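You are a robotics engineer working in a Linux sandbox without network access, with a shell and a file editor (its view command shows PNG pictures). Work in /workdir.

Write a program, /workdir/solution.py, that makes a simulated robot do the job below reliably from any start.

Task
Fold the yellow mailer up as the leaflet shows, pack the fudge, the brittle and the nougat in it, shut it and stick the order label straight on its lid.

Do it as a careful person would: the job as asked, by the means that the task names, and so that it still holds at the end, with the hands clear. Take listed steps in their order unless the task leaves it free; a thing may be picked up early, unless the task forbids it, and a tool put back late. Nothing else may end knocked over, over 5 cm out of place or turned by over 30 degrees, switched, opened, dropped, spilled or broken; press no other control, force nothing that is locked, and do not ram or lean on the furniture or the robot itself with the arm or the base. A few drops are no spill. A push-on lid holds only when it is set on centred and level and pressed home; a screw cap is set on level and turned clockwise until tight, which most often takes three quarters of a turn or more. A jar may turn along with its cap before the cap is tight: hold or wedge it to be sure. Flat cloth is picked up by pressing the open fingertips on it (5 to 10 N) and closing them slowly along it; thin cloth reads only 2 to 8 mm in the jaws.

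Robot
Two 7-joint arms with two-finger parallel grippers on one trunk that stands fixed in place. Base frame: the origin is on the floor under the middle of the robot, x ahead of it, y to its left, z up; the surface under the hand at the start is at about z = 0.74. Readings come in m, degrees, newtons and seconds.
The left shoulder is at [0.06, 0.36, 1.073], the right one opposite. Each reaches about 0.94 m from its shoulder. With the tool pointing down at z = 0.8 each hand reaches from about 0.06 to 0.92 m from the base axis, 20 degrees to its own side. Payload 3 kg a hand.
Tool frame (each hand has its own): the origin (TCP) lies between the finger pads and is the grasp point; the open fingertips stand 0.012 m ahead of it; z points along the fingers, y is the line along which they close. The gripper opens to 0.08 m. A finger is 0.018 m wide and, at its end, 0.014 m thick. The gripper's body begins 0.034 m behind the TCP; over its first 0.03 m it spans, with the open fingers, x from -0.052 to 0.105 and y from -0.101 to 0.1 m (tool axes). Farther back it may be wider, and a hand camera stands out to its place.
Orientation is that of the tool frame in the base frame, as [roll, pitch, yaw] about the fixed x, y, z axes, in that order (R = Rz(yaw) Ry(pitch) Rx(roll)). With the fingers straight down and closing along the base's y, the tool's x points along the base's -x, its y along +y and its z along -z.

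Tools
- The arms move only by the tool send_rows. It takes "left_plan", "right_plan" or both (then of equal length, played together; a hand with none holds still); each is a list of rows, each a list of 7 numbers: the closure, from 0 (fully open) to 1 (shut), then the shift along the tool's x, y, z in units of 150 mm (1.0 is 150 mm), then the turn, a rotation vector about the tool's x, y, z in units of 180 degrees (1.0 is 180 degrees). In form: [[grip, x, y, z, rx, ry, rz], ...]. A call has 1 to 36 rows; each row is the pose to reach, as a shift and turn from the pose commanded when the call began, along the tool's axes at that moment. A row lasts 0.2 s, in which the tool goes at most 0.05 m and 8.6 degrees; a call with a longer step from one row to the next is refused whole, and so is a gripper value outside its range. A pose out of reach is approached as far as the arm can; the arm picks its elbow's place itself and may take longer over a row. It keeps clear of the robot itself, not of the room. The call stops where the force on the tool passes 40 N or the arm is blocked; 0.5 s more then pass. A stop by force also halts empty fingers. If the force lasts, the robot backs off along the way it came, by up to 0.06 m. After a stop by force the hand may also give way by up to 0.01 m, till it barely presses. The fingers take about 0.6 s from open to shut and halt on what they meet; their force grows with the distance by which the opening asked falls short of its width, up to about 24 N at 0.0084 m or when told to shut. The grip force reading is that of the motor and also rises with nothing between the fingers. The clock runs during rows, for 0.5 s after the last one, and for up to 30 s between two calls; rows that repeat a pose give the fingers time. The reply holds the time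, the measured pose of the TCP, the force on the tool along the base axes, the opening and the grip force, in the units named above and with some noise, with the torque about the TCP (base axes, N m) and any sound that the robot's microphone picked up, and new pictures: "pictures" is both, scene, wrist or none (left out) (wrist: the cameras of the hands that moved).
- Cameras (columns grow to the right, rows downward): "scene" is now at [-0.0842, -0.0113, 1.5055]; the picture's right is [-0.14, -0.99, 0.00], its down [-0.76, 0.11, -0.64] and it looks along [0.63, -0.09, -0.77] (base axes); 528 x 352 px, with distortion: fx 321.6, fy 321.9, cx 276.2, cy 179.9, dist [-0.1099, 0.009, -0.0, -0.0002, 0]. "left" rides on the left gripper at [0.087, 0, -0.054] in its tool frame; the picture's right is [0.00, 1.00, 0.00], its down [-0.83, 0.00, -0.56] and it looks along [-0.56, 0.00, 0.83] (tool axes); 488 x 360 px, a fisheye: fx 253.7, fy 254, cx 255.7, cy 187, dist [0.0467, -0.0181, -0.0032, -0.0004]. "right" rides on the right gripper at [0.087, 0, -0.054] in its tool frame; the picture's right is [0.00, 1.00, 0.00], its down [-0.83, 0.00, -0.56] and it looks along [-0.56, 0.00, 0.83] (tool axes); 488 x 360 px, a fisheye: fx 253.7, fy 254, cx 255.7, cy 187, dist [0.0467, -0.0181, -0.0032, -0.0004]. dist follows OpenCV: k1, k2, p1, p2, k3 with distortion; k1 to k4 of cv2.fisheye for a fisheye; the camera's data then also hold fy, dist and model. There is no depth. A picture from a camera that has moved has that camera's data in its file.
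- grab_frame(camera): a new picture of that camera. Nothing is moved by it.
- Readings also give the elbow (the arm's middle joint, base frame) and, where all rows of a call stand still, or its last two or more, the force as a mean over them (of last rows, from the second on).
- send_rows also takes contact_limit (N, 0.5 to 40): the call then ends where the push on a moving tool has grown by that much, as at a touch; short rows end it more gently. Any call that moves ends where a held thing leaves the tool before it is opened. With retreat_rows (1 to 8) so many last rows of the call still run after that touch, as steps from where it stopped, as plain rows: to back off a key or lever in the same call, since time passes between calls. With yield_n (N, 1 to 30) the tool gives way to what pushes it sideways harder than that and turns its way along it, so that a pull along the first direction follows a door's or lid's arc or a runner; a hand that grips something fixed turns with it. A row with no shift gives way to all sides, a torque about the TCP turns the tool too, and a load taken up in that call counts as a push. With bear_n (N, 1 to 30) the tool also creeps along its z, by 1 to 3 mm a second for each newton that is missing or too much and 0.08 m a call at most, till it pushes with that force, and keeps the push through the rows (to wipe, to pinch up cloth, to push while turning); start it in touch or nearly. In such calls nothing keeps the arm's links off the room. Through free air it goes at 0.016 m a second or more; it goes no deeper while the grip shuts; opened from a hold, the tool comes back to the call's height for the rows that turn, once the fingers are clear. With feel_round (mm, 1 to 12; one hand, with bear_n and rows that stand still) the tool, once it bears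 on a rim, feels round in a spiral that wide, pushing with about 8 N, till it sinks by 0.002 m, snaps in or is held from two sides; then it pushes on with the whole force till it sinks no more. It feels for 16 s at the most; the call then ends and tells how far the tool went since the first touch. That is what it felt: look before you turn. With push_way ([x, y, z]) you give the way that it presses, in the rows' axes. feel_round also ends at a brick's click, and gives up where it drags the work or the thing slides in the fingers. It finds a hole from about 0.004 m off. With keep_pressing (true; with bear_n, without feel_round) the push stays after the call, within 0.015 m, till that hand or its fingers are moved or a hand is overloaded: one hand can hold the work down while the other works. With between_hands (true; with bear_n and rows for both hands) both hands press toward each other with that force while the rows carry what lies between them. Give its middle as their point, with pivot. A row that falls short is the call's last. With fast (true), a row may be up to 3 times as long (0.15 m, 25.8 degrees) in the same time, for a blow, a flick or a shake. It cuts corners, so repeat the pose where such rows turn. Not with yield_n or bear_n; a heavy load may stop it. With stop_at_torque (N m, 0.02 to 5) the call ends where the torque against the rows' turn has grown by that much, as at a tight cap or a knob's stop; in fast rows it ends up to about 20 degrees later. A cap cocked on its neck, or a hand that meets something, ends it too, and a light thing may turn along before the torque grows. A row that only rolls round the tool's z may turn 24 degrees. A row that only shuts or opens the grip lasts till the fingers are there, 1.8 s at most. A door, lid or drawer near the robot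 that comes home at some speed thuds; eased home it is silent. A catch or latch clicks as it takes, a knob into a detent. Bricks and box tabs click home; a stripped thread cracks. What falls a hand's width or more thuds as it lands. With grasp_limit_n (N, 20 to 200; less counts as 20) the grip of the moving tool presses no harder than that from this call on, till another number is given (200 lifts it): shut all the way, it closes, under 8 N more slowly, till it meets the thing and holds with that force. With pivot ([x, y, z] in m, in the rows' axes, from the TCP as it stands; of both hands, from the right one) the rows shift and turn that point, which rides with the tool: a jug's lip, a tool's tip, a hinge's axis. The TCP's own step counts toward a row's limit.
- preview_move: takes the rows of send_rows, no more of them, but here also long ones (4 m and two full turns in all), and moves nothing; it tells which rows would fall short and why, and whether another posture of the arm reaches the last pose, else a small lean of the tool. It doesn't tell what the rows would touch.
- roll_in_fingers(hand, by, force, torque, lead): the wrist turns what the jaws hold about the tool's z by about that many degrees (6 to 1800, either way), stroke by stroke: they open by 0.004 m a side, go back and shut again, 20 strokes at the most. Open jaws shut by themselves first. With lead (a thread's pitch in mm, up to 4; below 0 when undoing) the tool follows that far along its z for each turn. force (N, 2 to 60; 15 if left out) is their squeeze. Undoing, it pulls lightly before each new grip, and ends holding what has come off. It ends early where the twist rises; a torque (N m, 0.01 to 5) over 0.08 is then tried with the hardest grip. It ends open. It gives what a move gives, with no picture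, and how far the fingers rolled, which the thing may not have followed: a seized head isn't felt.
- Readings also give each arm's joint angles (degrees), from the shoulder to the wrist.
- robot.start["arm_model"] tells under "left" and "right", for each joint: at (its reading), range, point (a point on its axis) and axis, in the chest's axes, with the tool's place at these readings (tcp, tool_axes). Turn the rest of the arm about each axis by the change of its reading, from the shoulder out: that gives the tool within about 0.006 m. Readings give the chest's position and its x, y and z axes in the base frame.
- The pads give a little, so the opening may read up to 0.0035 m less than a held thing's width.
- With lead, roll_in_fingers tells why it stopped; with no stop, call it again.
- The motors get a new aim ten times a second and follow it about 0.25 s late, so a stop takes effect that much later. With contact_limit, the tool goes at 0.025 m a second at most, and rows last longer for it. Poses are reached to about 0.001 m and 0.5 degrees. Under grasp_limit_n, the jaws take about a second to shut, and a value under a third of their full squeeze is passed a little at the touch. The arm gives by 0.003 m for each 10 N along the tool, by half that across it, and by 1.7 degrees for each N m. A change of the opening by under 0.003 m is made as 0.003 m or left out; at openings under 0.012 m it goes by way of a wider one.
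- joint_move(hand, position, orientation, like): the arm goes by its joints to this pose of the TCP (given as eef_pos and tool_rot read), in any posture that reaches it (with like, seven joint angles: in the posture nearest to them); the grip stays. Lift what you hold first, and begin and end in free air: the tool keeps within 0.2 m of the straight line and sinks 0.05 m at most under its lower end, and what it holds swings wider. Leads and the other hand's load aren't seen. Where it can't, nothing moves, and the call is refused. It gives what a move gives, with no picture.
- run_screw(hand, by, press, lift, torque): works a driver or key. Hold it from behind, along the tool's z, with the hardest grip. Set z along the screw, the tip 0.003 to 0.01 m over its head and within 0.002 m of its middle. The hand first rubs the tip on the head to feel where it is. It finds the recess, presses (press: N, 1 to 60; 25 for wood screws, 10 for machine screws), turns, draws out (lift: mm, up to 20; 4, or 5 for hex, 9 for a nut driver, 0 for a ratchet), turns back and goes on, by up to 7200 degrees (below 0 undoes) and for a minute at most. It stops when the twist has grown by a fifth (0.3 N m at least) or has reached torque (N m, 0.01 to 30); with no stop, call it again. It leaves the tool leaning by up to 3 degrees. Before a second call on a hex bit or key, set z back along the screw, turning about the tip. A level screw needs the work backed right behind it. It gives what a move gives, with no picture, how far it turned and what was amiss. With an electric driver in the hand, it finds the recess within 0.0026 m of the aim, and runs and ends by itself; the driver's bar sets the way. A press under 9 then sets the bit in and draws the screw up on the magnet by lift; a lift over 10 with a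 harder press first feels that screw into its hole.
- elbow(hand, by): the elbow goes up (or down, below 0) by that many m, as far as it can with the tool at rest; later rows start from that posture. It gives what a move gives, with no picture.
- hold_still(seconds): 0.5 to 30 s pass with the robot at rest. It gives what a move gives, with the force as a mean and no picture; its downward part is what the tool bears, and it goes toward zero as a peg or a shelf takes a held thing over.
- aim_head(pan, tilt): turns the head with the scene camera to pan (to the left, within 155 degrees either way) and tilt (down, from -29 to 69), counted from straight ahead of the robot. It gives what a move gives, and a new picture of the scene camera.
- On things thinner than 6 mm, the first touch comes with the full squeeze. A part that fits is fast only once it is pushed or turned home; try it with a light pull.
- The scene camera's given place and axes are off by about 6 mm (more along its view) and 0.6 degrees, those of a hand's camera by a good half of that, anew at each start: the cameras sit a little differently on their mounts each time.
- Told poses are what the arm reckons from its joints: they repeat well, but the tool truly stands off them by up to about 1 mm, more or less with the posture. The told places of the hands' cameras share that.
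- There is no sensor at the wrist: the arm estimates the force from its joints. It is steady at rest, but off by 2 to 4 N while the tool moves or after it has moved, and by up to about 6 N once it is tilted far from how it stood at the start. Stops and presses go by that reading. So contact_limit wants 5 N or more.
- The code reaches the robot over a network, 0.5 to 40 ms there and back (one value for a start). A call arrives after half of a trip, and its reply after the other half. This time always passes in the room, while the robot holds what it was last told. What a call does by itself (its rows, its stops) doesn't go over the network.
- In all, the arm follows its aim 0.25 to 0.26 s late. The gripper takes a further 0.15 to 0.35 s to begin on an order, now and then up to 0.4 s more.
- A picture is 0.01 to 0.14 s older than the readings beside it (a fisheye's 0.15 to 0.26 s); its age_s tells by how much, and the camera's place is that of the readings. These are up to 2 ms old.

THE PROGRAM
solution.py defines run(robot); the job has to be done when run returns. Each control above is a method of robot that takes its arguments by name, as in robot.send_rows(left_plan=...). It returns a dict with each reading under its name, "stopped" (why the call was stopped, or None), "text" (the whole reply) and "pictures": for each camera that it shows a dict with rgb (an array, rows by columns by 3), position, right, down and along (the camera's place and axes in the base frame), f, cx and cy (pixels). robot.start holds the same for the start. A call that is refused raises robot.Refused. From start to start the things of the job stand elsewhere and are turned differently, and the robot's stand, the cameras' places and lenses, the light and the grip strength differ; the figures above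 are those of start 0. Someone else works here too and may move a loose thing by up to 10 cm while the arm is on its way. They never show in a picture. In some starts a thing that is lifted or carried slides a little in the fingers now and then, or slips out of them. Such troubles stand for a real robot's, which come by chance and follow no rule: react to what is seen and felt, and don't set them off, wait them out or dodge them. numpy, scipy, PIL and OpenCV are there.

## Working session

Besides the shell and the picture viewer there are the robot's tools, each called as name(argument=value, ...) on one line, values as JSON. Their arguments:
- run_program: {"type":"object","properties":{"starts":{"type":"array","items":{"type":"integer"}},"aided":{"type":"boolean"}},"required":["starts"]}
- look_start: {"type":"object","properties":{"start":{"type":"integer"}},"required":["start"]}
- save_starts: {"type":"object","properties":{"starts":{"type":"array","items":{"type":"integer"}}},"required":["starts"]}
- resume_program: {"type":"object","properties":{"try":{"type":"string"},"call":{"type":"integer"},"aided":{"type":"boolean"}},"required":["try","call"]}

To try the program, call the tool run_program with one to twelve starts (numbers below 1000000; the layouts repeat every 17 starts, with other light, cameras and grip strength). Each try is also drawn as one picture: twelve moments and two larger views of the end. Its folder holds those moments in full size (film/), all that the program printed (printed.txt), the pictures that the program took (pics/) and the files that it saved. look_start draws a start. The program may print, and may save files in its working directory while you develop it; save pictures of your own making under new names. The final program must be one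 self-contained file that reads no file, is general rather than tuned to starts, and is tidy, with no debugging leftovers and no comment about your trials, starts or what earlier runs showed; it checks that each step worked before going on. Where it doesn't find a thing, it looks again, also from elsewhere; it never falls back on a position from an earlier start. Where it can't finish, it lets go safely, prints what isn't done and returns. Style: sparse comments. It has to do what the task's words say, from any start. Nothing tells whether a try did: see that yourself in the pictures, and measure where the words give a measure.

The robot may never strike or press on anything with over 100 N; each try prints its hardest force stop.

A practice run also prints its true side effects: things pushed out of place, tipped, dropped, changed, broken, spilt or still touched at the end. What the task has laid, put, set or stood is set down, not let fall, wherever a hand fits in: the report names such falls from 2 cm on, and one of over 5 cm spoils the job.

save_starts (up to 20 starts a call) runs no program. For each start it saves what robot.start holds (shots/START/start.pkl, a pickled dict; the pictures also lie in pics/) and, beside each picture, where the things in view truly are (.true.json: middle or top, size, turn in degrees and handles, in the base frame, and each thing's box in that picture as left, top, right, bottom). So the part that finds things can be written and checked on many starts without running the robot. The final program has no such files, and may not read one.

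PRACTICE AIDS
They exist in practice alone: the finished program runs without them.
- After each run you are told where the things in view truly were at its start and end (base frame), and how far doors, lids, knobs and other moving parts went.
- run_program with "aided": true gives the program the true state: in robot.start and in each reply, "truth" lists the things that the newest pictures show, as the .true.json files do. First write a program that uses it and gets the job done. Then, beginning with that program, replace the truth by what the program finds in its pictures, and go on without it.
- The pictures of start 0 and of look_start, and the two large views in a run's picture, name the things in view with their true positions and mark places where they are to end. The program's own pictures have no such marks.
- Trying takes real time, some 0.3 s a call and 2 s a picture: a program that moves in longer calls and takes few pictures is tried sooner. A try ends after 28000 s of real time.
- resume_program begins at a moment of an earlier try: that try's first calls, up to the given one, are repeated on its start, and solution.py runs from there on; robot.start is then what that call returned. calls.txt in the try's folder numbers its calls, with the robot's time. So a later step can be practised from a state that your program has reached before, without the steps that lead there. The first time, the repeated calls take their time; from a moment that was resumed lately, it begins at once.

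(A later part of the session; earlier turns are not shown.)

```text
truly, parts that move: yellow mailer right lid wing turns from 90 (shut) to 0 (open) degrees: 0 at the start, 0 to 0 on the way, 0 at the end; yellow mailer right back ear turns from 90 (shut) to 0 (open) degrees: 0 at the start, 0 to 0 on the way, 0 at the end; yellow mailer left front ear turns from 90 (shut) to 0 (open) degrees: -0 at the start, -0 to -0 on the way, -0 at the end; yellow mailer right wall top turns from 90 (shut) to 0 (open) degrees: 0 at the start, 0 to 0 on the way, 0 at the end; yellow mailer right inner wall turns from 90 (shut) to 0 (open) degrees: 0 at the start, 0 to 0 on the way, 0 at the end; yellow mailer right outer wall turns from 90 (shut) to 0 (open) degrees: -0 at the start, -0 to -0 on the way, -0 at the end; yellow mailer lid turns from 90 (shut) to 0 (open) degrees: -0 at the start, -0 to -0 on the way, -0 at the end; yellow mailer back wall turns from 90 (shut) to 0 (open) degrees: -0 at the start, -0 to -0 on the way, -0 at the end
Traceback (most recent call last):
  File "solution.py", line 199, in <module>
    LABEL = rim(rectangle(-28, 28, -40, 40), 3)
            ^^^
NameError: name 'rim' is not defined

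start 6: the program crashed; ended at 0 s after 0 calls; force stops 0; side effects: none; picture: runs/053_start6/film.png
truly, at the start (base frame, m): yellow mailer middle [0.479, -0.021, 0.741], turned -76.0 degrees; fudge middle [0.636, 0.371, 0.748], turned 168.0 degrees; yellow mailer inside top [0.483, -0.02, 0.743], turned -76.0 degrees; brittle middle [0.42, 0.389, 0.748], turned 137.0 degrees; nougat middle [0.687, 0.223, 0.748], turned -11.0 degrees; order label middle [0.699, -0.276, 0.815], turned -83.0 degrees; yellow mailer right outer wall middle [0.51, -0.145, 0.741], turned to -0.0 degrees (shut 90.0, open 0.0); yellow mailer right wall top middle [0.518, -0.177, 0.741], turned to 0.0 degrees (shut 90.0, open 0.0); yellow mailer right back ear middle [0.593, -0.117, 0.741], turned to 0.0 degrees (shut 90.0, open 0.0); yellow mailer right inner wall middle [0.526, -0.209, 0.741], turned to 0.0 degrees (shut 90.0, open 0.0); yellow mailer right front ear middle [0.424, -0.16, 0.741], turned to -0.0 degrees (shut 90.0, open 0.0); yellow mailer back wall middle [0.565, 0.0, 0.741], turned to -0.0 degrees (shut 90.0, open 0.0); yellow mailer front wall middle [0.394, -0.043, 0.741], turned to 0.0 degrees (shut 90.0, open 0.0); yellow mailer right lid wing middle [0.677, -0.084, 0.741], turned to 0.0 degrees (shut 90.0, open 0.0); yellow mailer lid middle [0.649, 0.022, 0.741], turned to -0.0 degrees (shut 90.0, open 0.0); yellow mailer left outer wall middle [0.448, 0.103, 0.741], turned to -0.0 degrees (shut 90.0, open 0.0)
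truly, at the end (base frame, m): yellow mailer middle [0.479, -0.021, 0.741], turned -76.0 degrees; fudge middle [0.636, 0.371, 0.748], turned 168.0 degrees; yellow mailer inside top [0.483, -0.02, 0.743], turned -76.0 degrees; brittle middle [0.42, 0.389, 0.748], turned 137.0 degrees; nougat middle [0.687, 0.223, 0.748], turned -11.0 degrees; order label middle [0.699, -0.276, 0.815], turned -83.0 degrees; yellow mailer right outer wall middle [0.51, -0.145, 0.741], turned to -0.0 degrees (shut 90.0, open 0.0); yellow mailer right wall top middle [0.518, -0.177, 0.741], turned to 0.0 degrees (shut 90.0, open 0.0); yellow mailer right back ear middle [0.593, -0.117, 0.741], turned to 0.0 degrees (shut 90.0, open 0.0); yellow mailer right inner wall middle [0.526, -0.209, 0.741], turned to 0.0 degrees (shut 90.0, open 0.0); yellow mailer right front ear middle [0.424, -0.16, 0.741], turned to -0.0 degrees (shut 90.0, open 0.0); yellow mailer back wall middle [0.565, 0.0, 0.741], turned to -0.0 degrees (shut 90.0, open 0.0); yellow mailer front wall middle [0.394, -0.043, 0.741], turned to 0.0 degrees (shut 90.0, open 0.0); yellow mailer right lid wing middle [0.677, -0.084, 0.741], turned to 0.0 degrees (shut 90.0, open 0.0); yellow mailer lid middle [0.649, 0.022, 0.741], turned to -0.0 degrees (shut 90.0, open 0.0); yellow mailer left outer wall middle [0.448, 0.103, 0.741], turned to -0.0 degrees (shut 90.0, open 0.0)
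truly, parts that move: yellow mailer right outer wall turns from 90 (shut) to 0 (open) degrees: -0 at the start, -0 to -0 on the way, -0 at the end; yellow mailer right wall top turns from 90 (shut) to 0 (open) degrees: 0 at the start, 0 to 0 on the way, 0 at the end; yellow mailer right back ear turns from 90 (shut) to 0 (open) degrees: 0 at the start, 0 to 0 on the way, 0 at the end; yellow mailer right inner wall turns from 90 (shut) to 0 (open) degrees: 0 at the start, 0 to 0 on the way, 0 at the end; yellow mailer right front ear turns from 90 (shut) to 0 (open) degrees: -0 at the start, -0 to -0 on the way, -0 at the end; yellow mailer back wall turns from 90 (shut) to 0 (open) degrees: -0 at the start, -0 to -0 on the way, -0 at the end; yellow mailer front wall turns from 90 (shut) to 0 (open) degrees: 0 at the start, 0 to 0 on the way, 0 at the end; yellow mailer right lid wing turns from 90 (shut) to 0 (open) degrees: 0 at the start, 0 to 0 on the way, 0 at the end
Traceback (most recent call last):
  File "solution.py", line 199, in <module>
    LABEL = rim(rectangle(-28, 28, -40, 40), 3)
            ^^^
NameError: name 'rim' is not defined

start 8: the program crashed; ended at 0 s after 0 calls; force stops 0; side effects: none; picture: runs/053_start8/film.png
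truly, at the start (base frame, m): yellow mailer middle [0.556, 0.114, 0.741], turned 174.0 degrees; fudge middle [0.411, 0.294, 0.748], turned 172.0 degrees; yellow mailer inside top [0.556, 0.11, 0.743], turned 174.0 degrees; brittle middle [0.407, 0.403, 0.748], turned -26.0 degrees; nougat middle [0.603, 0.367, 0.748], turned -37.0 degrees; order label middle [0.624, -0.232, 0.815], turned -113.0 degrees; yellow mailer right lid wing middle [0.429, -0.05, 0.741], turned to 0.0 degrees (shut 90.0, open 0.0); yellow mailer lid middle [0.537, -0.061, 0.741], turned to -0.0 degrees (shut 90.0, open 0.0); yellow mailer tuck flap middle [0.528, -0.144, 0.741], turned to -0.0 degrees (shut 90.0, open 0.0); yellow mailer back wall middle [0.546, 0.025, 0.741], turned to -0.0 degrees (shut 90.0, open 0.0); yellow mailer right back ear middle [0.426, 0.04, 0.741], turned to 0.0 degrees (shut 90.0, open 0.0); yellow mailer left lid wing middle [0.645, -0.074, 0.741], turned to 0.0 degrees (shut 90.0, open 0.0); yellow mailer right outer wall middle [0.429, 0.127, 0.741], turned to -0.0 degrees (shut 90.0, open 0.0); yellow mailer left back ear middle [0.667, 0.014, 0.741], turned to 0.0 degrees (shut 90.0, open 0.0); yellow mailer right wall top middle [0.396, 0.131, 0.741], turned to 0.0 degrees (shut 90.0, open 0.0); yellow mailer right inner wall middle [0.364, 0.134, 0.741], turned to 0.0 degrees (shut 90.0, open 0.0)
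truly, at the end (base frame, m): yellow mailer middle [0.556, 0.114, 0.741], turned 174.0 degrees; fudge middle [0.411, 0.294, 0.748], turned 172.0 degrees; yellow mailer inside top [0.556, 0.11, 0.743], turned 174.0 degrees; brittle middle [0.407, 0.403, 0.748], turned -26.0 degrees; nougat middle [0.603, 0.367, 0.748], turned -37.0 degrees; order label middle [0.624, -0.232, 0.815], turned -113.0 degrees; yellow mailer right lid wing middle [0.429, -0.05, 0.741], turned to 0.0 degrees (shut 90.0, open 0.0); yellow mailer lid middle [0.537, -0.061, 0.741], turned to -0.0 degrees (shut 90.0, open 0.0); yellow mailer tuck flap middle [0.528, -0.144, 0.741], turned to -0.0 degrees (shut 90.0, open 0.0); yellow mailer back wall middle [0.546, 0.025, 0.741], turned to -0.0 degrees (shut 90.0, open 0.0); yellow mailer right back ear middle [0.426, 0.04, 0.741], turned to 0.0 degrees (shut 90.0, open 0.0); yellow mailer left lid wing middle [0.645, -0.074, 0.741], turned to 0.0 degrees (shut 90.0, open 0.0); yellow mailer right outer wall middle [0.429, 0.127, 0.741], turned to -0.0 degrees (shut 90.0, open 0.0); yellow mailer left back ear middle [0.667, 0.014, 0.741], turned to 0.0 degrees (shut 90.0, open 0.0); yellow mailer right wall top middle [0.396, 0.131, 0.741], turned to 0.0 degrees (shut 90.0, open 0.0); yellow mailer right inner wall middle [0.364, 0.134, 0.741], turned to 0.0 degrees (shut 90.0, open 0.0)
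truly, parts that move: yellow mailer right lid wing turns from 90 (shut) to 0 (open) degrees: 0 at the start, 0 to 0 on the way, 0 at the end; yellow mailer lid turns from 90 (shut) to 0 (open) degrees: -0 at the start, -0 to -0 on the way, -0 at the end; yellow mailer tuck flap turns from 90 (shut) to 0 (open) degrees: -0 at the start, -0 to -0 on the way, -0 at the end; yellow mailer back wall turns from 90 (shut) to 0 (open) degrees: -0 at the start, -0 to -0 on the way, -0 at the end; yellow mailer right back ear turns from 90 (shut) to 0 (open) degrees: 0 at the start, 0 to 0 on the way, 0 at the end; yellow mailer left lid wing turns from 90 (shut) to 0 (open) degrees: 0 at the start, 0 to 0 on the way, 0 at the end; yellow mailer right outer wall turns from 90 (shut) to 0 (open) degrees: -0 at the start, -0 to -0 on the way, -0 at the end; yellow mailer left back ear turns from 90 (shut) to 0 (open) degrees: 0 at the start, 0 to 0 on the way, 0 at the end
Traceback (most recent call last):
  File "solution.py", line 199, in <module>
    LABEL = rim(rectangle(-28, 28, -40, 40), 3)
            ^^^
NameError: name 'rim' is not defined

start 10: the program crashed; ended at 0 s after 0 calls; force stops 0; side effects: none; picture: runs/053_start10/film.png
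truly, at the start (base frame, m): yellow mailer middle [0.602, -0.125, 0.741], turned -116.0 degrees; fudge middle [0.742, 0.16, 0.748], turned -169.0 degrees; yellow mailer inside top [0.606, -0.126, 0.743], turned -116.0 degrees; brittle middle [0.523, 0.164, 0.748], turned 145.0 degrees; nougat middle [0.525, 0.255, 0.748], turned 105.0 degrees; order label middle [0.646, -0.436, 0.815], turned -65.0 degrees; yellow mailer right inner wall middle [0.517, -0.298, 0.741], turned to 0.0 degrees (shut 90.0, open 0.0); yellow mailer right wall top middle [0.531, -0.269, 0.741], turned to 0.0 degrees (shut 90.0, open 0.0); label feeder middle [0.685, -0.418, 0.777], turned -65.0 degrees; yellow mailer right outer wall middle [0.546, -0.24, 0.741], turned to -0.0 degrees (shut 90.0, open 0.0); yellow mailer right back ear middle [0.627, -0.272, 0.741], turned to 0.0 degrees (shut 90.0, open 0.0); yellow mailer right front ear middle [0.471, -0.195, 0.741], turned to -0.0 degrees (shut 90.0, open 0.0); yellow mailer right lid wing middle [0.713, -0.3, 0.741], turned to 0.0 degrees (shut 90.0, open 0.0); yellow mailer left front ear middle [0.577, 0.022, 0.741], turned to -0.0 degrees (shut 90.0, open 0.0); yellow mailer left inner wall middle [0.687, 0.049, 0.741], turned to 0.0 degrees (shut 90.0, open 0.0); yellow mailer left wall top middle [0.673, 0.02, 0.741], turned to 0.0 degrees (shut 90.0, open 0.0)
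truly, at the end (base frame, m): yellow mailer middle [0.602, -0.125, 0.741], turned -116.0 degrees; fudge middle [0.742, 0.16, 0.748], turned -169.0 degrees; yellow mailer inside top [0.606, -0.126, 0.743], turned -116.0 degrees; brittle middle [0.523, 0.164, 0.748], turned 145.0 degrees; nougat middle [0.525, 0.255, 0.748], turned 105.0 degrees; order label middle [0.646, -0.436, 0.815], turned -65.0 degrees; yellow mailer right inner wall middle [0.517, -0.298, 0.741], turned to 0.0 degrees (shut 90.0, open 0.0); yellow mailer right wall top middle [0.531, -0.269, 0.741], turned to 0.0 degrees (shut 90.0, open 0.0); label feeder middle [0.685, -0.418, 0.777], turned -65.0 degrees; yellow mailer right outer wall middle [0.546, -0.24, 0.741], turned to -0.0 degrees (shut 90.0, open 0.0); yellow mailer right back ear middle [0.627, -0.272, 0.741], turned to 0.0 degrees (shut 90.0, open 0.0); yellow mailer right front ear middle [0.471, -0.195, 0.741], turned to -0.0 degrees (shut 90.0, open 0.0); yellow mailer right lid wing middle [0.713, -0.3, 0.741], turned to 0.0 degrees (shut 90.0, open 0.0); yellow mailer left front ear middle [0.577, 0.022, 0.741], turned to -0.0 degrees (shut 90.0, open 0.0); yellow mailer left inner wall middle [0.687, 0.049, 0.741], turned to 0.0 degrees (shut 90.0, open 0.0); yellow mailer left wall top middle [0.673, 0.02, 0.741], turned to 0.0 degrees (shut 90.0, open 0.0)
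truly, parts that move: yellow mailer right inner wall turns from 90 (shut) to 0 (open) degrees: 0 at the start, 0 to 0 on the way, 0 at the end; yellow mailer right wall top turns from 90 (shut) to 0 (open) degrees: 0 at the start, 0 to 0 on the way, 0 at the end; yellow mailer right outer wall turns from 90 (shut) to 0 (open) degrees: -0 at the start, -0 to -0 on the way, -0 at the end; yellow mailer right back ear turns from 90 (shut) to 0 (open) degrees: 0 at the start, 0 to 0 on the way, 0 at the end; yellow mailer right front ear turns from 90 (shut) to 0 (open) degrees: -0 at the start, -0 to -0 on the way, -0 at the end; yellow mailer right lid wing turns from 90 (shut) to 0 (open) degrees: 0 at the start, 0 to 0 on the way, 0 at the end; yellow mailer left front ear turns from 90 (shut) to 0 (open) degrees: -0 at the start, -0 to -0 on the way, -0 at the end; yellow mailer left inner wall turns from 90 (shut) to 0 (open) degrees: 0 at the start, 0 to 0 on the way, 0 at the end
Traceback (most recent call last):
  File "solution.py", line 199, in <module>
    LABEL = rim(rectangle(-28, 28, -40, 40), 3)
            ^^^
NameError: name 'rim' is not defined

start 12: the program crashed; ended at 0 s after 0 calls; force stops 0; side effects: none; picture: runs/053_start12/film.png
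truly, at the start (base frame, m): yellow mailer middle [0.667, -0.107, 0.741], turned 29.0 degrees; fudge middle [0.415, 0.31, 0.748], turned 67.0 degrees; yellow mailer inside top [0.665, -0.103, 0.743], turned 29.0 degrees; brittle middle [0.59, 0.259, 0.748], turned -151.0 degrees; nougat middle [0.722, 0.172, 0.748], turned -19.0 degrees; order label middle [0.686, -0.4, 0.815], turned -57.0 degrees; yellow mailer tuck flap middle [0.542, 0.12, 0.741], turned to -0.0 degrees (shut 90.0, open 0.0); yellow mailer left front ear middle [0.604, -0.242, 0.741], turned to -0.0 degrees (shut 90.0, open 0.0); yellow mailer left wall top middle [0.527, -0.185, 0.741], turned to 0.0 degrees (shut 90.0, open 0.0); yellow mailer left inner wall middle [0.498, -0.2, 0.741], turned to 0.0 degrees (shut 90.0, open 0.0); yellow mailer left outer wall middle [0.555, -0.169, 0.741], turned to -0.0 degrees (shut 90.0, open 0.0); yellow mailer lid middle [0.582, 0.047, 0.741], turned to -0.0 degrees (shut 90.0, open 0.0); label feeder middle [0.722, -0.376, 0.777], turned -57.0 degrees; yellow mailer front wall middle [0.71, -0.184, 0.741], turned to 0.0 degrees (shut 90.0, open 0.0); yellow mailer left lid wing middle [0.487, -0.005, 0.741], turned to 0.0 degrees (shut 90.0, open 0.0); yellow mailer left back ear middle [0.519, -0.089, 0.741], turned to 0.0 degrees (shut 90.0, open 0.0)
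truly, at the end (base frame, m): yellow mailer middle [0.667, -0.107, 0.741], turned 29.0 degrees; fudge middle [0.415, 0.31, 0.748], turned 67.0 degrees; yellow mailer inside top [0.665, -0.103, 0.743], turned 29.0 degrees; brittle middle [0.59, 0.259, 0.748], turned -151.0 degrees; nougat middle [0.722, 0.172, 0.748], turned -19.0 degrees; order label middle [0.686, -0.4, 0.815], turned -57.0 degrees; yellow mailer tuck flap middle [0.542, 0.12, 0.741], turned to -0.0 degrees (shut 90.0, open 0.0); yellow mailer left front ear middle [0.604, -0.242, 0.741], turned to -0.0 degrees (shut 90.0, open 0.0); yellow mailer left wall top middle [0.527, -0.185, 0.741], turned to 0.0 degrees (shut 90.0, open 0.0); yellow mailer left inner wall middle [0.498, -0.2, 0.741], turned to 0.0 degrees (shut 90.0, open 0.0); yellow mailer left outer wall middle [0.555, -0.169, 0.741], turned to -0.0 degrees (shut 90.0, open 0.0); yellow mailer lid middle [0.582, 0.047, 0.741], turned to -0.0 degrees (shut 90.0, open 0.0); label feeder middle [0.722, -0.376, 0.777], turned -57.0 degrees; yellow mailer front wall middle [0.71, -0.184, 0.741], turned to 0.0 degrees (shut 90.0, open 0.0); yellow mailer left lid wing middle [0.487, -0.005, 0.741], turned to 0.0 degrees (shut 90.0, open 0.0); yellow mailer left back ear middle [0.519, -0.089, 0.741], turned to 0.0 degrees (shut 90.0, open 0.0)
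truly, parts that move: yellow mailer tuck flap turns from 90 (shut) to 0 (open) degrees: -0 at the start, -0 to -0 on the way, -0 at the end; yellow mailer left front ear turns from 90 (shut) to 0 (open) degrees: -0 at the start, -0 to -0 on the way, -0 at the end; yellow mailer left wall top turns from 90 (shut) to 0 (open) degrees: 0 at the start, 0 to 0 on the way, 0 at the end; yellow mailer left inner wall turns from 90 (shut) to 0 (open) degrees: 0 at the start, 0 to 0 on the way, 0 at the end; yellow mailer left outer wall turns from 90 (shut) to 0 (open) degrees: -0 at the start, -0 to -0 on the way, -0 at the end; yellow mailer lid turns from 90 (shut) to 0 (open) degrees: -0 at the start, -0 to -0 on the way, -0 at the end; yellow mailer front wall turns from 90 (shut) to 0 (open) degrees: 0 at the start, 0 to 0 on the way, 0 at the end; yellow mailer left lid wing turns from 90 (shut) to 0 (open) degrees: 0 at the start, 0 to 0 on the way, 0 at the end
Traceback (most recent call last):
  File "solution.py", line 199, in <module>
    LABEL = rim(rectangle(-28, 28, -40, 40), 3)
            ^^^
NameError: name 'rim' is not defined

start 13: the program crashed; ended at 0 s after 0 calls; force stops 0; side effects: none; picture: runs/053_start13/film.png
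truly, at the start (base frame, m): yellow mailer middle [0.513, -0.006, 0.741], turned -80.0 degrees; fudge middle [0.341, 0.352, 0.748], turned -143.0 degrees; yellow mailer inside top [0.517, -0.006, 0.743], turned -80.0 degrees; brittle middle [0.439, 0.277, 0.748], turned 96.0 degrees; nougat middle [0.618, 0.277, 0.748], turned 159.0 degrees; order label middle [0.351, -0.399, 0.815], turned -67.0 degrees; yellow mailer left inner wall middle [0.48, 0.184, 0.741], turned to 0.0 degrees (shut 90.0, open 0.0); yellow mailer left wall top middle [0.485, 0.152, 0.741], turned to 0.0 degrees (shut 90.0, open 0.0); yellow mailer left outer wall middle [0.491, 0.12, 0.741], turned to -0.0 degrees (shut 90.0, open 0.0); yellow mailer right inner wall middle [0.546, -0.197, 0.741], turned to 0.0 degrees (shut 90.0, open 0.0); yellow mailer left back ear middle [0.578, 0.128, 0.741], turned to 0.0 degrees (shut 90.0, open 0.0); yellow mailer right wall top middle [0.54, -0.165, 0.741], turned to 0.0 degrees (shut 90.0, open 0.0); yellow mailer right back ear middle [0.619, -0.111, 0.741], turned to 0.0 degrees (shut 90.0, open 0.0); leaflet middle [0.803, 0.344, 0.873], turned -89.0 degrees; yellow mailer right outer wall middle [0.534, -0.133, 0.741], turned to -0.0 degrees (shut 90.0, open 0.0); yellow mailer left front ear middle [0.406, 0.098, 0.741], turned to -0.0 degrees (shut 90.0, open 0.0)
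truly, at the end (base frame, m): yellow mailer middle [0.513, -0.006, 0.741], turned -80.0 degrees; fudge middle [0.341, 0.352, 0.748], turned -143.0 degrees; yellow mailer inside top [0.517, -0.006, 0.743], turned -80.0 degrees; brittle middle [0.439, 0.277, 0.748], turned 96.0 degrees; nougat middle [0.618, 0.277, 0.748], turned 159.0 degrees; order label middle [0.351, -0.399, 0.815], turned -67.0 degrees; yellow mailer left inner wall middle [0.48, 0.184, 0.741], turned to 0.0 degrees (shut 90.0, open 0.0); yellow mailer left wall top middle [0.485, 0.152, 0.741], turned to 0.0 degrees (shut 90.0, open 0.0); yellow mailer left outer wall middle [0.491, 0.12, 0.741], turned to -0.0 degrees (shut 90.0, open 0.0); yellow mailer right inner wall middle [0.546, -0.197, 0.741], turned to 0.0 degrees (shut 90.0, open 0.0); yellow mailer left back ear middle [0.578, 0.128, 0.741], turned to 0.0 degrees (shut 90.0, open 0.0); yellow mailer right wall top middle [0.54, -0.165, 0.741], turned to 0.0 degrees (shut 90.0, open 0.0); yellow mailer right back ear middle [0.619, -0.111, 0.741], turned to 0.0 degrees (shut 90.0, open 0.0); leaflet middle [0.803, 0.344, 0.873], turned -89.0 degrees; yellow mailer right outer wall middle [0.534, -0.133, 0.741], turned to -0.0 degrees (shut 90.0, open 0.0); yellow mailer left front ear middle [0.406, 0.098, 0.741], turned to -0.0 degrees (shut 90.0, open 0.0)
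truly, parts that move: yellow mailer left inner wall turns from 90 (shut) to 0 (open) degrees: 0 at the start, 0 to 0 on the way, 0 at the end; yellow mailer left wall top turns from 90 (shut) to 0 (open) degrees: 0 at the start, 0 to 0 on the way, 0 at the end; yellow mailer left outer wall turns from 90 (shut) to 0 (open) degrees: -0 at the start, -0 to -0 on the way, -0 at the end; yellow mailer right inner wall turns from 90 (shut) to 0 (open) degrees: 0 at the start, 0 to 0 on the way, 0 at the end; yellow mailer left back ear turns from 90 (shut) to 0 (open) degrees: 0 at the start, 0 to 0 on the way, 0 at the end; yellow mailer right wall top turns from 90 (shut) to 0 (open) degrees: 0 at the start, 0 to 0 on the way, 0 at the end; yellow mailer right back ear turns from 90 (shut) to 0 (open) degrees: 0 at the start, 0 to 0 on the way, 0 at the end; yellow mailer right outer wall turns from 90 (shut) to 0 (open) degrees: -0 at the start, -0 to -0 on the way, -0 at the end
Traceback (most recent call last):
  File "solution.py", line 199, in <module>
    LABEL = rim(rectangle(-28, 28, -40, 40), 3)
            ^^^
NameError: name 'rim' is not defined

start 14: the program crashed; ended at 0 s after 0 calls; force stops 0; side effects: none; picture: runs/053_start14/film.png
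truly, at the start (base frame, m): yellow mailer middle [0.534, 0.005, 0.741], turned -74.0 degrees; fudge middle [0.683, 0.345, 0.748], turned 5.0 degrees; yellow mailer inside top [0.538, 0.006, 0.743], turned -74.0 degrees; brittle middle [0.585, 0.244, 0.748], turned -4.0 degrees; nougat middle [0.494, 0.308, 0.748], turned -106.0 degrees; order label middle [0.578, -0.385, 0.815], turned -61.0 degrees; yellow mailer right front ear middle [0.483, -0.136, 0.741], turned to -0.0 degrees (shut 90.0, open 0.0); yellow mailer right outer wall middle [0.569, -0.118, 0.741], turned to -0.0 degrees (shut 90.0, open 0.0); yellow mailer right wall top middle [0.578, -0.15, 0.741], turned to 0.0 degrees (shut 90.0, open 0.0); yellow mailer right inner wall middle [0.587, -0.181, 0.741], turned to 0.0 degrees (shut 90.0, open 0.0); yellow mailer left inner wall middle [0.481, 0.191, 0.741], turned to 0.0 degrees (shut 90.0, open 0.0); yellow mailer left back ear middle [0.585, 0.145, 0.741], turned to 0.0 degrees (shut 90.0, open 0.0); yellow mailer left wall top middle [0.49, 0.159, 0.741], turned to 0.0 degrees (shut 90.0, open 0.0); yellow mailer front wall middle [0.449, -0.019, 0.741], turned to 0.0 degrees (shut 90.0, open 0.0); yellow mailer right back ear middle [0.651, -0.088, 0.741], turned to 0.0 degrees (shut 90.0, open 0.0); yellow mailer left lid wing middle [0.674, 0.158, 0.741], turned to 0.0 degrees (shut 90.0, open 0.0)
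truly, at the end (base frame, m): yellow mailer middle [0.534, 0.005, 0.741], turned -74.0 degrees; fudge middle [0.683, 0.345, 0.748], turned 5.0 degrees; yellow mailer inside top [0.538, 0.006, 0.743], turned -74.0 degrees; brittle middle [0.585, 0.244, 0.748], turned -4.0 degrees; nougat middle [0.494, 0.308, 0.748], turned -106.0 degrees; order label middle [0.578, -0.385, 0.815], turned -61.0 degrees; yellow mailer right front ear middle [0.483, -0.136, 0.741], turned to -0.0 degrees (shut 90.0, open 0.0); yellow mailer right outer wall middle [0.569, -0.118, 0.741], turned to -0.0 degrees (shut 90.0, open 0.0); yellow mailer right wall top middle [0.578, -0.15, 0.741], turned to 0.0 degrees (shut 90.0, open 0.0); yellow mailer right inner wall middle [0.587, -0.181, 0.741], turned to 0.0 degrees (shut 90.0, open 0.0); yellow mailer left inner wall middle [0.481, 0.191, 0.741], turned to 0.0 degrees (shut 90.0, open 0.0); yellow mailer left back ear middle [0.585, 0.145, 0.741], turned to 0.0 degrees (shut 90.0, open 0.0); yellow mailer left wall top middle [0.49, 0.159, 0.741], turned to 0.0 degrees (shut 90.0, open 0.0); yellow mailer front wall middle [0.449, -0.019, 0.741], turned to 0.0 degrees (shut 90.0, open 0.0); yellow mailer right back ear middle [0.651, -0.088, 0.741], turned to 0.0 degrees (shut 90.0, open 0.0); yellow mailer left lid wing middle [0.674, 0.158, 0.741], turned to 0.0 degrees (shut 90.0, open 0.0)
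truly, parts that move: yellow mailer right front ear turns from 90 (shut) to 0 (open) degrees: -0 at the start, -0 to -0 on the way, -0 at the end; yellow mailer right outer wall turns from 90 (shut) to 0 (open) degrees: -0 at the start, -0 to -0 on the way, -0 at the end; yellow mailer right wall top turns from 90 (shut) to 0 (open) degrees: 0 at the start, 0 to 0 on the way, 0 at the end; yellow mailer right inner wall turns from 90 (shut) to 0 (open) degrees: 0 at the start, 0 to 0 on the way, 0 at the end; yellow mailer left inner wall turns from 90 (shut) to 0 (open) degrees: 0 at the start, 0 to 0 on the way, 0 at the end; yellow mailer left back ear turns from 90 (shut) to 0 (open) degrees: 0 at the start, 0 to 0 on the way, 0 at the end; yellow mailer left wall top turns from 90 (shut) to 0 (open) degrees: 0 at the start, 0 to 0 on the way, 0 at the end; yellow mailer front wall turns from 90 (shut) to 0 (open) degrees: 0 at the start, 0 to 0 on the way, 0 at the end
Traceback (most recent call last):
  File "solution.py", line 199, in <module>
    LABEL = rim(rectangle(-28, 28, -40, 40), 3)
            ^^^
NameError: name 'rim' is not defined

start 15: the program crashed; ended at 0 s after 0 calls; force stops 0; side effects: none; picture: runs/053_start15/film.png
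truly, at the start (base frame, m): yellow mailer middle [0.508, -0.095, 0.741], turned 21.0 degrees; fudge middle [0.407, 0.266, 0.748], turned -147.0 degrees; yellow mailer inside top [0.506, -0.091, 0.743], turned 21.0 degrees; brittle middle [0.647, 0.191, 0.748], turned -97.0 degrees; nougat middle [0.67, 0.103, 0.748], turned -178.0 degrees; order label middle [0.586, -0.423, 0.815], turned -99.0 degrees; yellow mailer left front ear middle [0.427, -0.221, 0.741], turned to -0.0 degrees (shut 90.0, open 0.0); yellow mailer front wall middle [0.54, -0.177, 0.741], turned to 0.0 degrees (shut 90.0, open 0.0); yellow mailer right lid wing middle [0.545, 0.109, 0.741], turned to 0.0 degrees (shut 90.0, open 0.0); yellow mailer left outer wall middle [0.389, -0.142, 0.741], turned to -0.0 degrees (shut 90.0, open 0.0); yellow mailer left wall top middle [0.358, -0.154, 0.741], turned to -0.0 degrees (shut 90.0, open 0.0); yellow mailer tuck flap middle [0.413, 0.146, 0.741], turned to -0.0 degrees (shut 90.0, open 0.0); yellow mailer left inner wall middle [0.328, -0.166, 0.741], turned to 0.0 degrees (shut 90.0, open 0.0); yellow mailer lid middle [0.444, 0.068, 0.741], turned to -0.0 degrees (shut 90.0, open 0.0); label feeder middle [0.629, -0.43, 0.777], turned -99.0 degrees; yellow mailer right back ear middle [0.589, 0.03, 0.741], turned to 0.0 degrees (shut 90.0, open 0.0)
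truly, at the end (base frame, m): yellow mailer middle [0.508, -0.095, 0.741], turned 21.0 degrees; fudge middle [0.407, 0.266, 0.748], turned -147.0 degrees; yellow mailer inside top [0.506, -0.091, 0.743], turned 21.0 degrees; brittle middle [0.647, 0.191, 0.748], turned -97.0 degrees; nougat middle [0.67, 0.103, 0.748], turned -178.0 degrees; order label middle [0.586, -0.423, 0.815], turned -99.0 degrees; yellow mailer left front ear middle [0.427, -0.221, 0.741], turned to -0.0 degrees (shut 90.0, open 0.0); yellow mailer front wall middle [0.54, -0.177, 0.741], turned to 0.0 degrees (shut 90.0, open 0.0); yellow mailer right lid wing middle [0.545, 0.109, 0.741], turned to 0.0 degrees (shut 90.0, open 0.0); yellow mailer left outer wall middle [0.389, -0.142, 0.741], turned to -0.0 degrees (shut 90.0, open 0.0); yellow mailer left wall top middle [0.358, -0.154, 0.741], turned to -0.0 degrees (shut 90.0, open 0.0); yellow mailer tuck flap middle [0.413, 0.146, 0.741], turned to -0.0 degrees (shut 90.0, open 0.0); yellow mailer left inner wall middle [0.328, -0.166, 0.741], turned to 0.0 degrees (shut 90.0, open 0.0); yellow mailer lid middle [0.444, 0.068, 0.741], turned to -0.0 degrees (shut 90.0, open 0.0); label feeder middle [0.629, -0.43, 0.777], turned -99.0 degrees; yellow mailer right back ear middle [0.589, 0.03, 0.741], turned to 0.0 degrees (shut 90.0, open 0.0)
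truly, parts that move: yellow mailer left front ear turns from 90 (shut) to 0 (open) degrees: -0 at the start, -0 to -0 on the way, -0 at the end; yellow mailer front wall turns from 90 (shut) to 0 (open) degrees: 0 at the start, 0 to 0 on the way, 0 at the end; yellow mailer right lid wing turns from 90 (shut) to 0 (open) degrees: 0 at the start, 0 to 0 on the way, 0 at the end; yellow mailer left outer wall turns from 90 (shut) to 0 (open) degrees: -0 at the start, -0 to -0 on the way, -0 at the end; yellow mailer left wall top turns from 90 (shut) to 0 (open) degrees: -0 at the start, -0 to -0 on the way, -0 at the end; yellow mailer tuck flap turns from 90 (shut) to 0 (open) degrees: -0 at the start, -0 to -0 on the way, -0 at the end; yellow mailer left inner wall turns from 90 (shut) to 0 (open) degrees: 0 at the start, 0 to 0 on the way, 0 at the end; yellow mailer lid turns from 90 (shut) to 0 (open) degrees: -0 at the start, -0 to -0 on the way, -0 at the end
Traceback (most recent call last):
  File "solution.py", line 199, in <module>
    LABEL = rim(rectangle(-28, 28, -40, 40), 3)
            ^^^
NameError: name 'rim' is not defined

start 16: the program crashed; ended at 0 s after 0 calls; force stops 0; side effects: none; picture: runs/053_start16/film.png
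truly, at the start (base frame, m): yellow mailer middle [0.526, -0.074, 0.741], turned -32.0 degrees; fudge middle [0.608, 0.236, 0.748], turned 21.0 degrees; yellow mailer inside top [0.528, -0.071, 0.743], turned -32.0 degrees; brittle middle [0.72, 0.244, 0.748], turned 122.0 degrees; nougat middle [0.488, 0.343, 0.748], turned -16.0 degrees; order label middle [0.619, -0.331, 0.815], turned -86.0 degrees; yellow mailer right front ear middle [0.582, -0.212, 0.741], turned to -0.0 degrees (shut 90.0, open 0.0); yellow mailer right outer wall middle [0.634, -0.142, 0.741], turned to -0.0 degrees (shut 90.0, open 0.0); yellow mailer front wall middle [0.479, -0.149, 0.741], turned to 0.0 degrees (shut 90.0, open 0.0); yellow mailer right wall top middle [0.662, -0.16, 0.741], turned to 0.0 degrees (shut 90.0, open 0.0); yellow mailer left lid wing middle [0.528, 0.133, 0.741], turned to 0.0 degrees (shut 90.0, open 0.0); label feeder middle [0.662, -0.328, 0.777], turned -86.0 degrees; yellow mailer right inner wall middle [0.69, -0.177, 0.741], turned to 0.0 degrees (shut 90.0, open 0.0); yellow mailer right back ear middle [0.675, -0.065, 0.741], turned to 0.0 degrees (shut 90.0, open 0.0); yellow mailer left back ear middle [0.47, 0.064, 0.741], turned to 0.0 degrees (shut 90.0, open 0.0); yellow mailer back wall middle [0.573, 0.001, 0.741], turned to -0.0 degrees (shut 90.0, open 0.0)
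truly, at the end (base frame, m): yellow mailer middle [0.526, -0.074, 0.741], turned -32.0 degrees; fudge middle [0.608, 0.236, 0.748], turned 21.0 degrees; yellow mailer inside top [0.528, -0.071, 0.743], turned -32.0 degrees; brittle middle [0.72, 0.244, 0.748], turned 122.0 degrees; nougat middle [0.488, 0.343, 0.748], turned -16.0 degrees; order label middle [0.619, -0.331, 0.815], turned -86.0 degrees; yellow mailer right front ear middle [0.582, -0.212, 0.741], turned to -0.0 degrees (shut 90.0, open 0.0); yellow mailer right outer wall middle [0.634, -0.142, 0.741], turned to -0.0 degrees (shut 90.0, open 0.0); yellow mailer front wall middle [0.479, -0.149, 0.741], turned to 0.0 degrees (shut 90.0, open 0.0); yellow mailer right wall top middle [0.662, -0.16, 0.741], turned to 0.0 degrees (shut 90.0, open 0.0); yellow mailer left lid wing middle [0.528, 0.133, 0.741], turned to 0.0 degrees (shut 90.0, open 0.0); label feeder middle [0.662, -0.328, 0.777], turned -86.0 degrees; yellow mailer right inner wall middle [0.69, -0.177, 0.741], turned to 0.0 degrees (shut 90.0, open 0.0); yellow mailer right back ear middle [0.675, -0.065, 0.741], turned to 0.0 degrees (shut 90.0, open 0.0); yellow mailer left back ear middle [0.47, 0.064, 0.741], turned to 0.0 degrees (shut 90.0, open 0.0); yellow mailer back wall middle [0.573, 0.001, 0.741], turned to -0.0 degrees (shut 90.0, open 0.0)
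truly, parts that move: yellow mailer right front ear turns from 90 (shut) to 0 (open) degrees: -0 at the start, -0 to -0 on the way, -0 at the end; yellow mailer right outer wall turns from 90 (shut) to 0 (open) degrees: -0 at the start, -0 to -0 on the way, -0 at the end; yellow mailer front wall turns from 90 (shut) to 0 (open) degrees: 0 at the start, 0 to 0 on the way, 0 at the end; yellow mailer right wall top turns from 90 (shut) to 0 (open) degrees: 0 at the start, 0 to 0 on the way, 0 at the end; yellow mailer left lid wing turns from 90 (shut) to 0 (open) degrees: 0 at the start, 0 to 0 on the way, 0 at the end; yellow mailer right inner wall turns from 90 (shut) to 0 (open) degrees: 0 at the start, 0 to 0 on the way, 0 at the end; yellow mailer right back ear turns from 90 (shut) to 0 (open) degrees: 0 at the start, 0 to 0 on the way, 0 at the end; yellow mailer left back ear turns from 90 (shut) to 0 (open) degrees: 0 at the start, 0 to 0 on the way, 0 at the end
Traceback (most recent call last):
  File "solution.py", line 199, in <module>
    LABEL = rim(rectangle(-28, 28, -40, 40), 3)
            ^^^
NameError: name 'rim' is not defined
```

```bash
cd /workdir; ls; ls src dev; cat mk; wc -l src/*
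```

```text
__pycache__
dev
lf
lg
mk
pics
runs
shots
solution.py
src
start0
v
dev:
a_old.py
dbg.py
e1.py
e10.py
e11.py
e12.py
e13.py
e14.py
e15.py
e16.py
e2.py
e3.py
e4.py
e5.py
e6.py
e7.py
e8.py
e9.py
exp.py
f.sh
f1.py
f2.py
f3.py
f4.py
g.sh
g1.py
h1.py
kin.py
lib0.py
m.py
o1.py
p1.py
r.py
sheet.py
sim.py
t0.py
t1.py
t2.py
t3.py
t4.py
t5.py
top.py
v1.py
v2.py
v3.py
v4.py
vis.py
x1.py
x2.py
x3.py
x4.py
x5.py
x6.py
x7.py

src:
a_motion.py
b_things.py
b_vision.py
c_fold.py
d_lid.py
e_plan.py
f_job.py
#!/bin/bash
cd /workdir; cat src/[a-z]_*.py dev/dbg.py "$@" > solution.py; python -m py_compile solution.py
  195 src/a_motion.py
  110 src/b_things.py
  239 src/b_vision.py
  224 src/c_fold.py
  167 src/d_lid.py
  110 src/e_plan.py
  136 src/f_job.py
 1181 total
```

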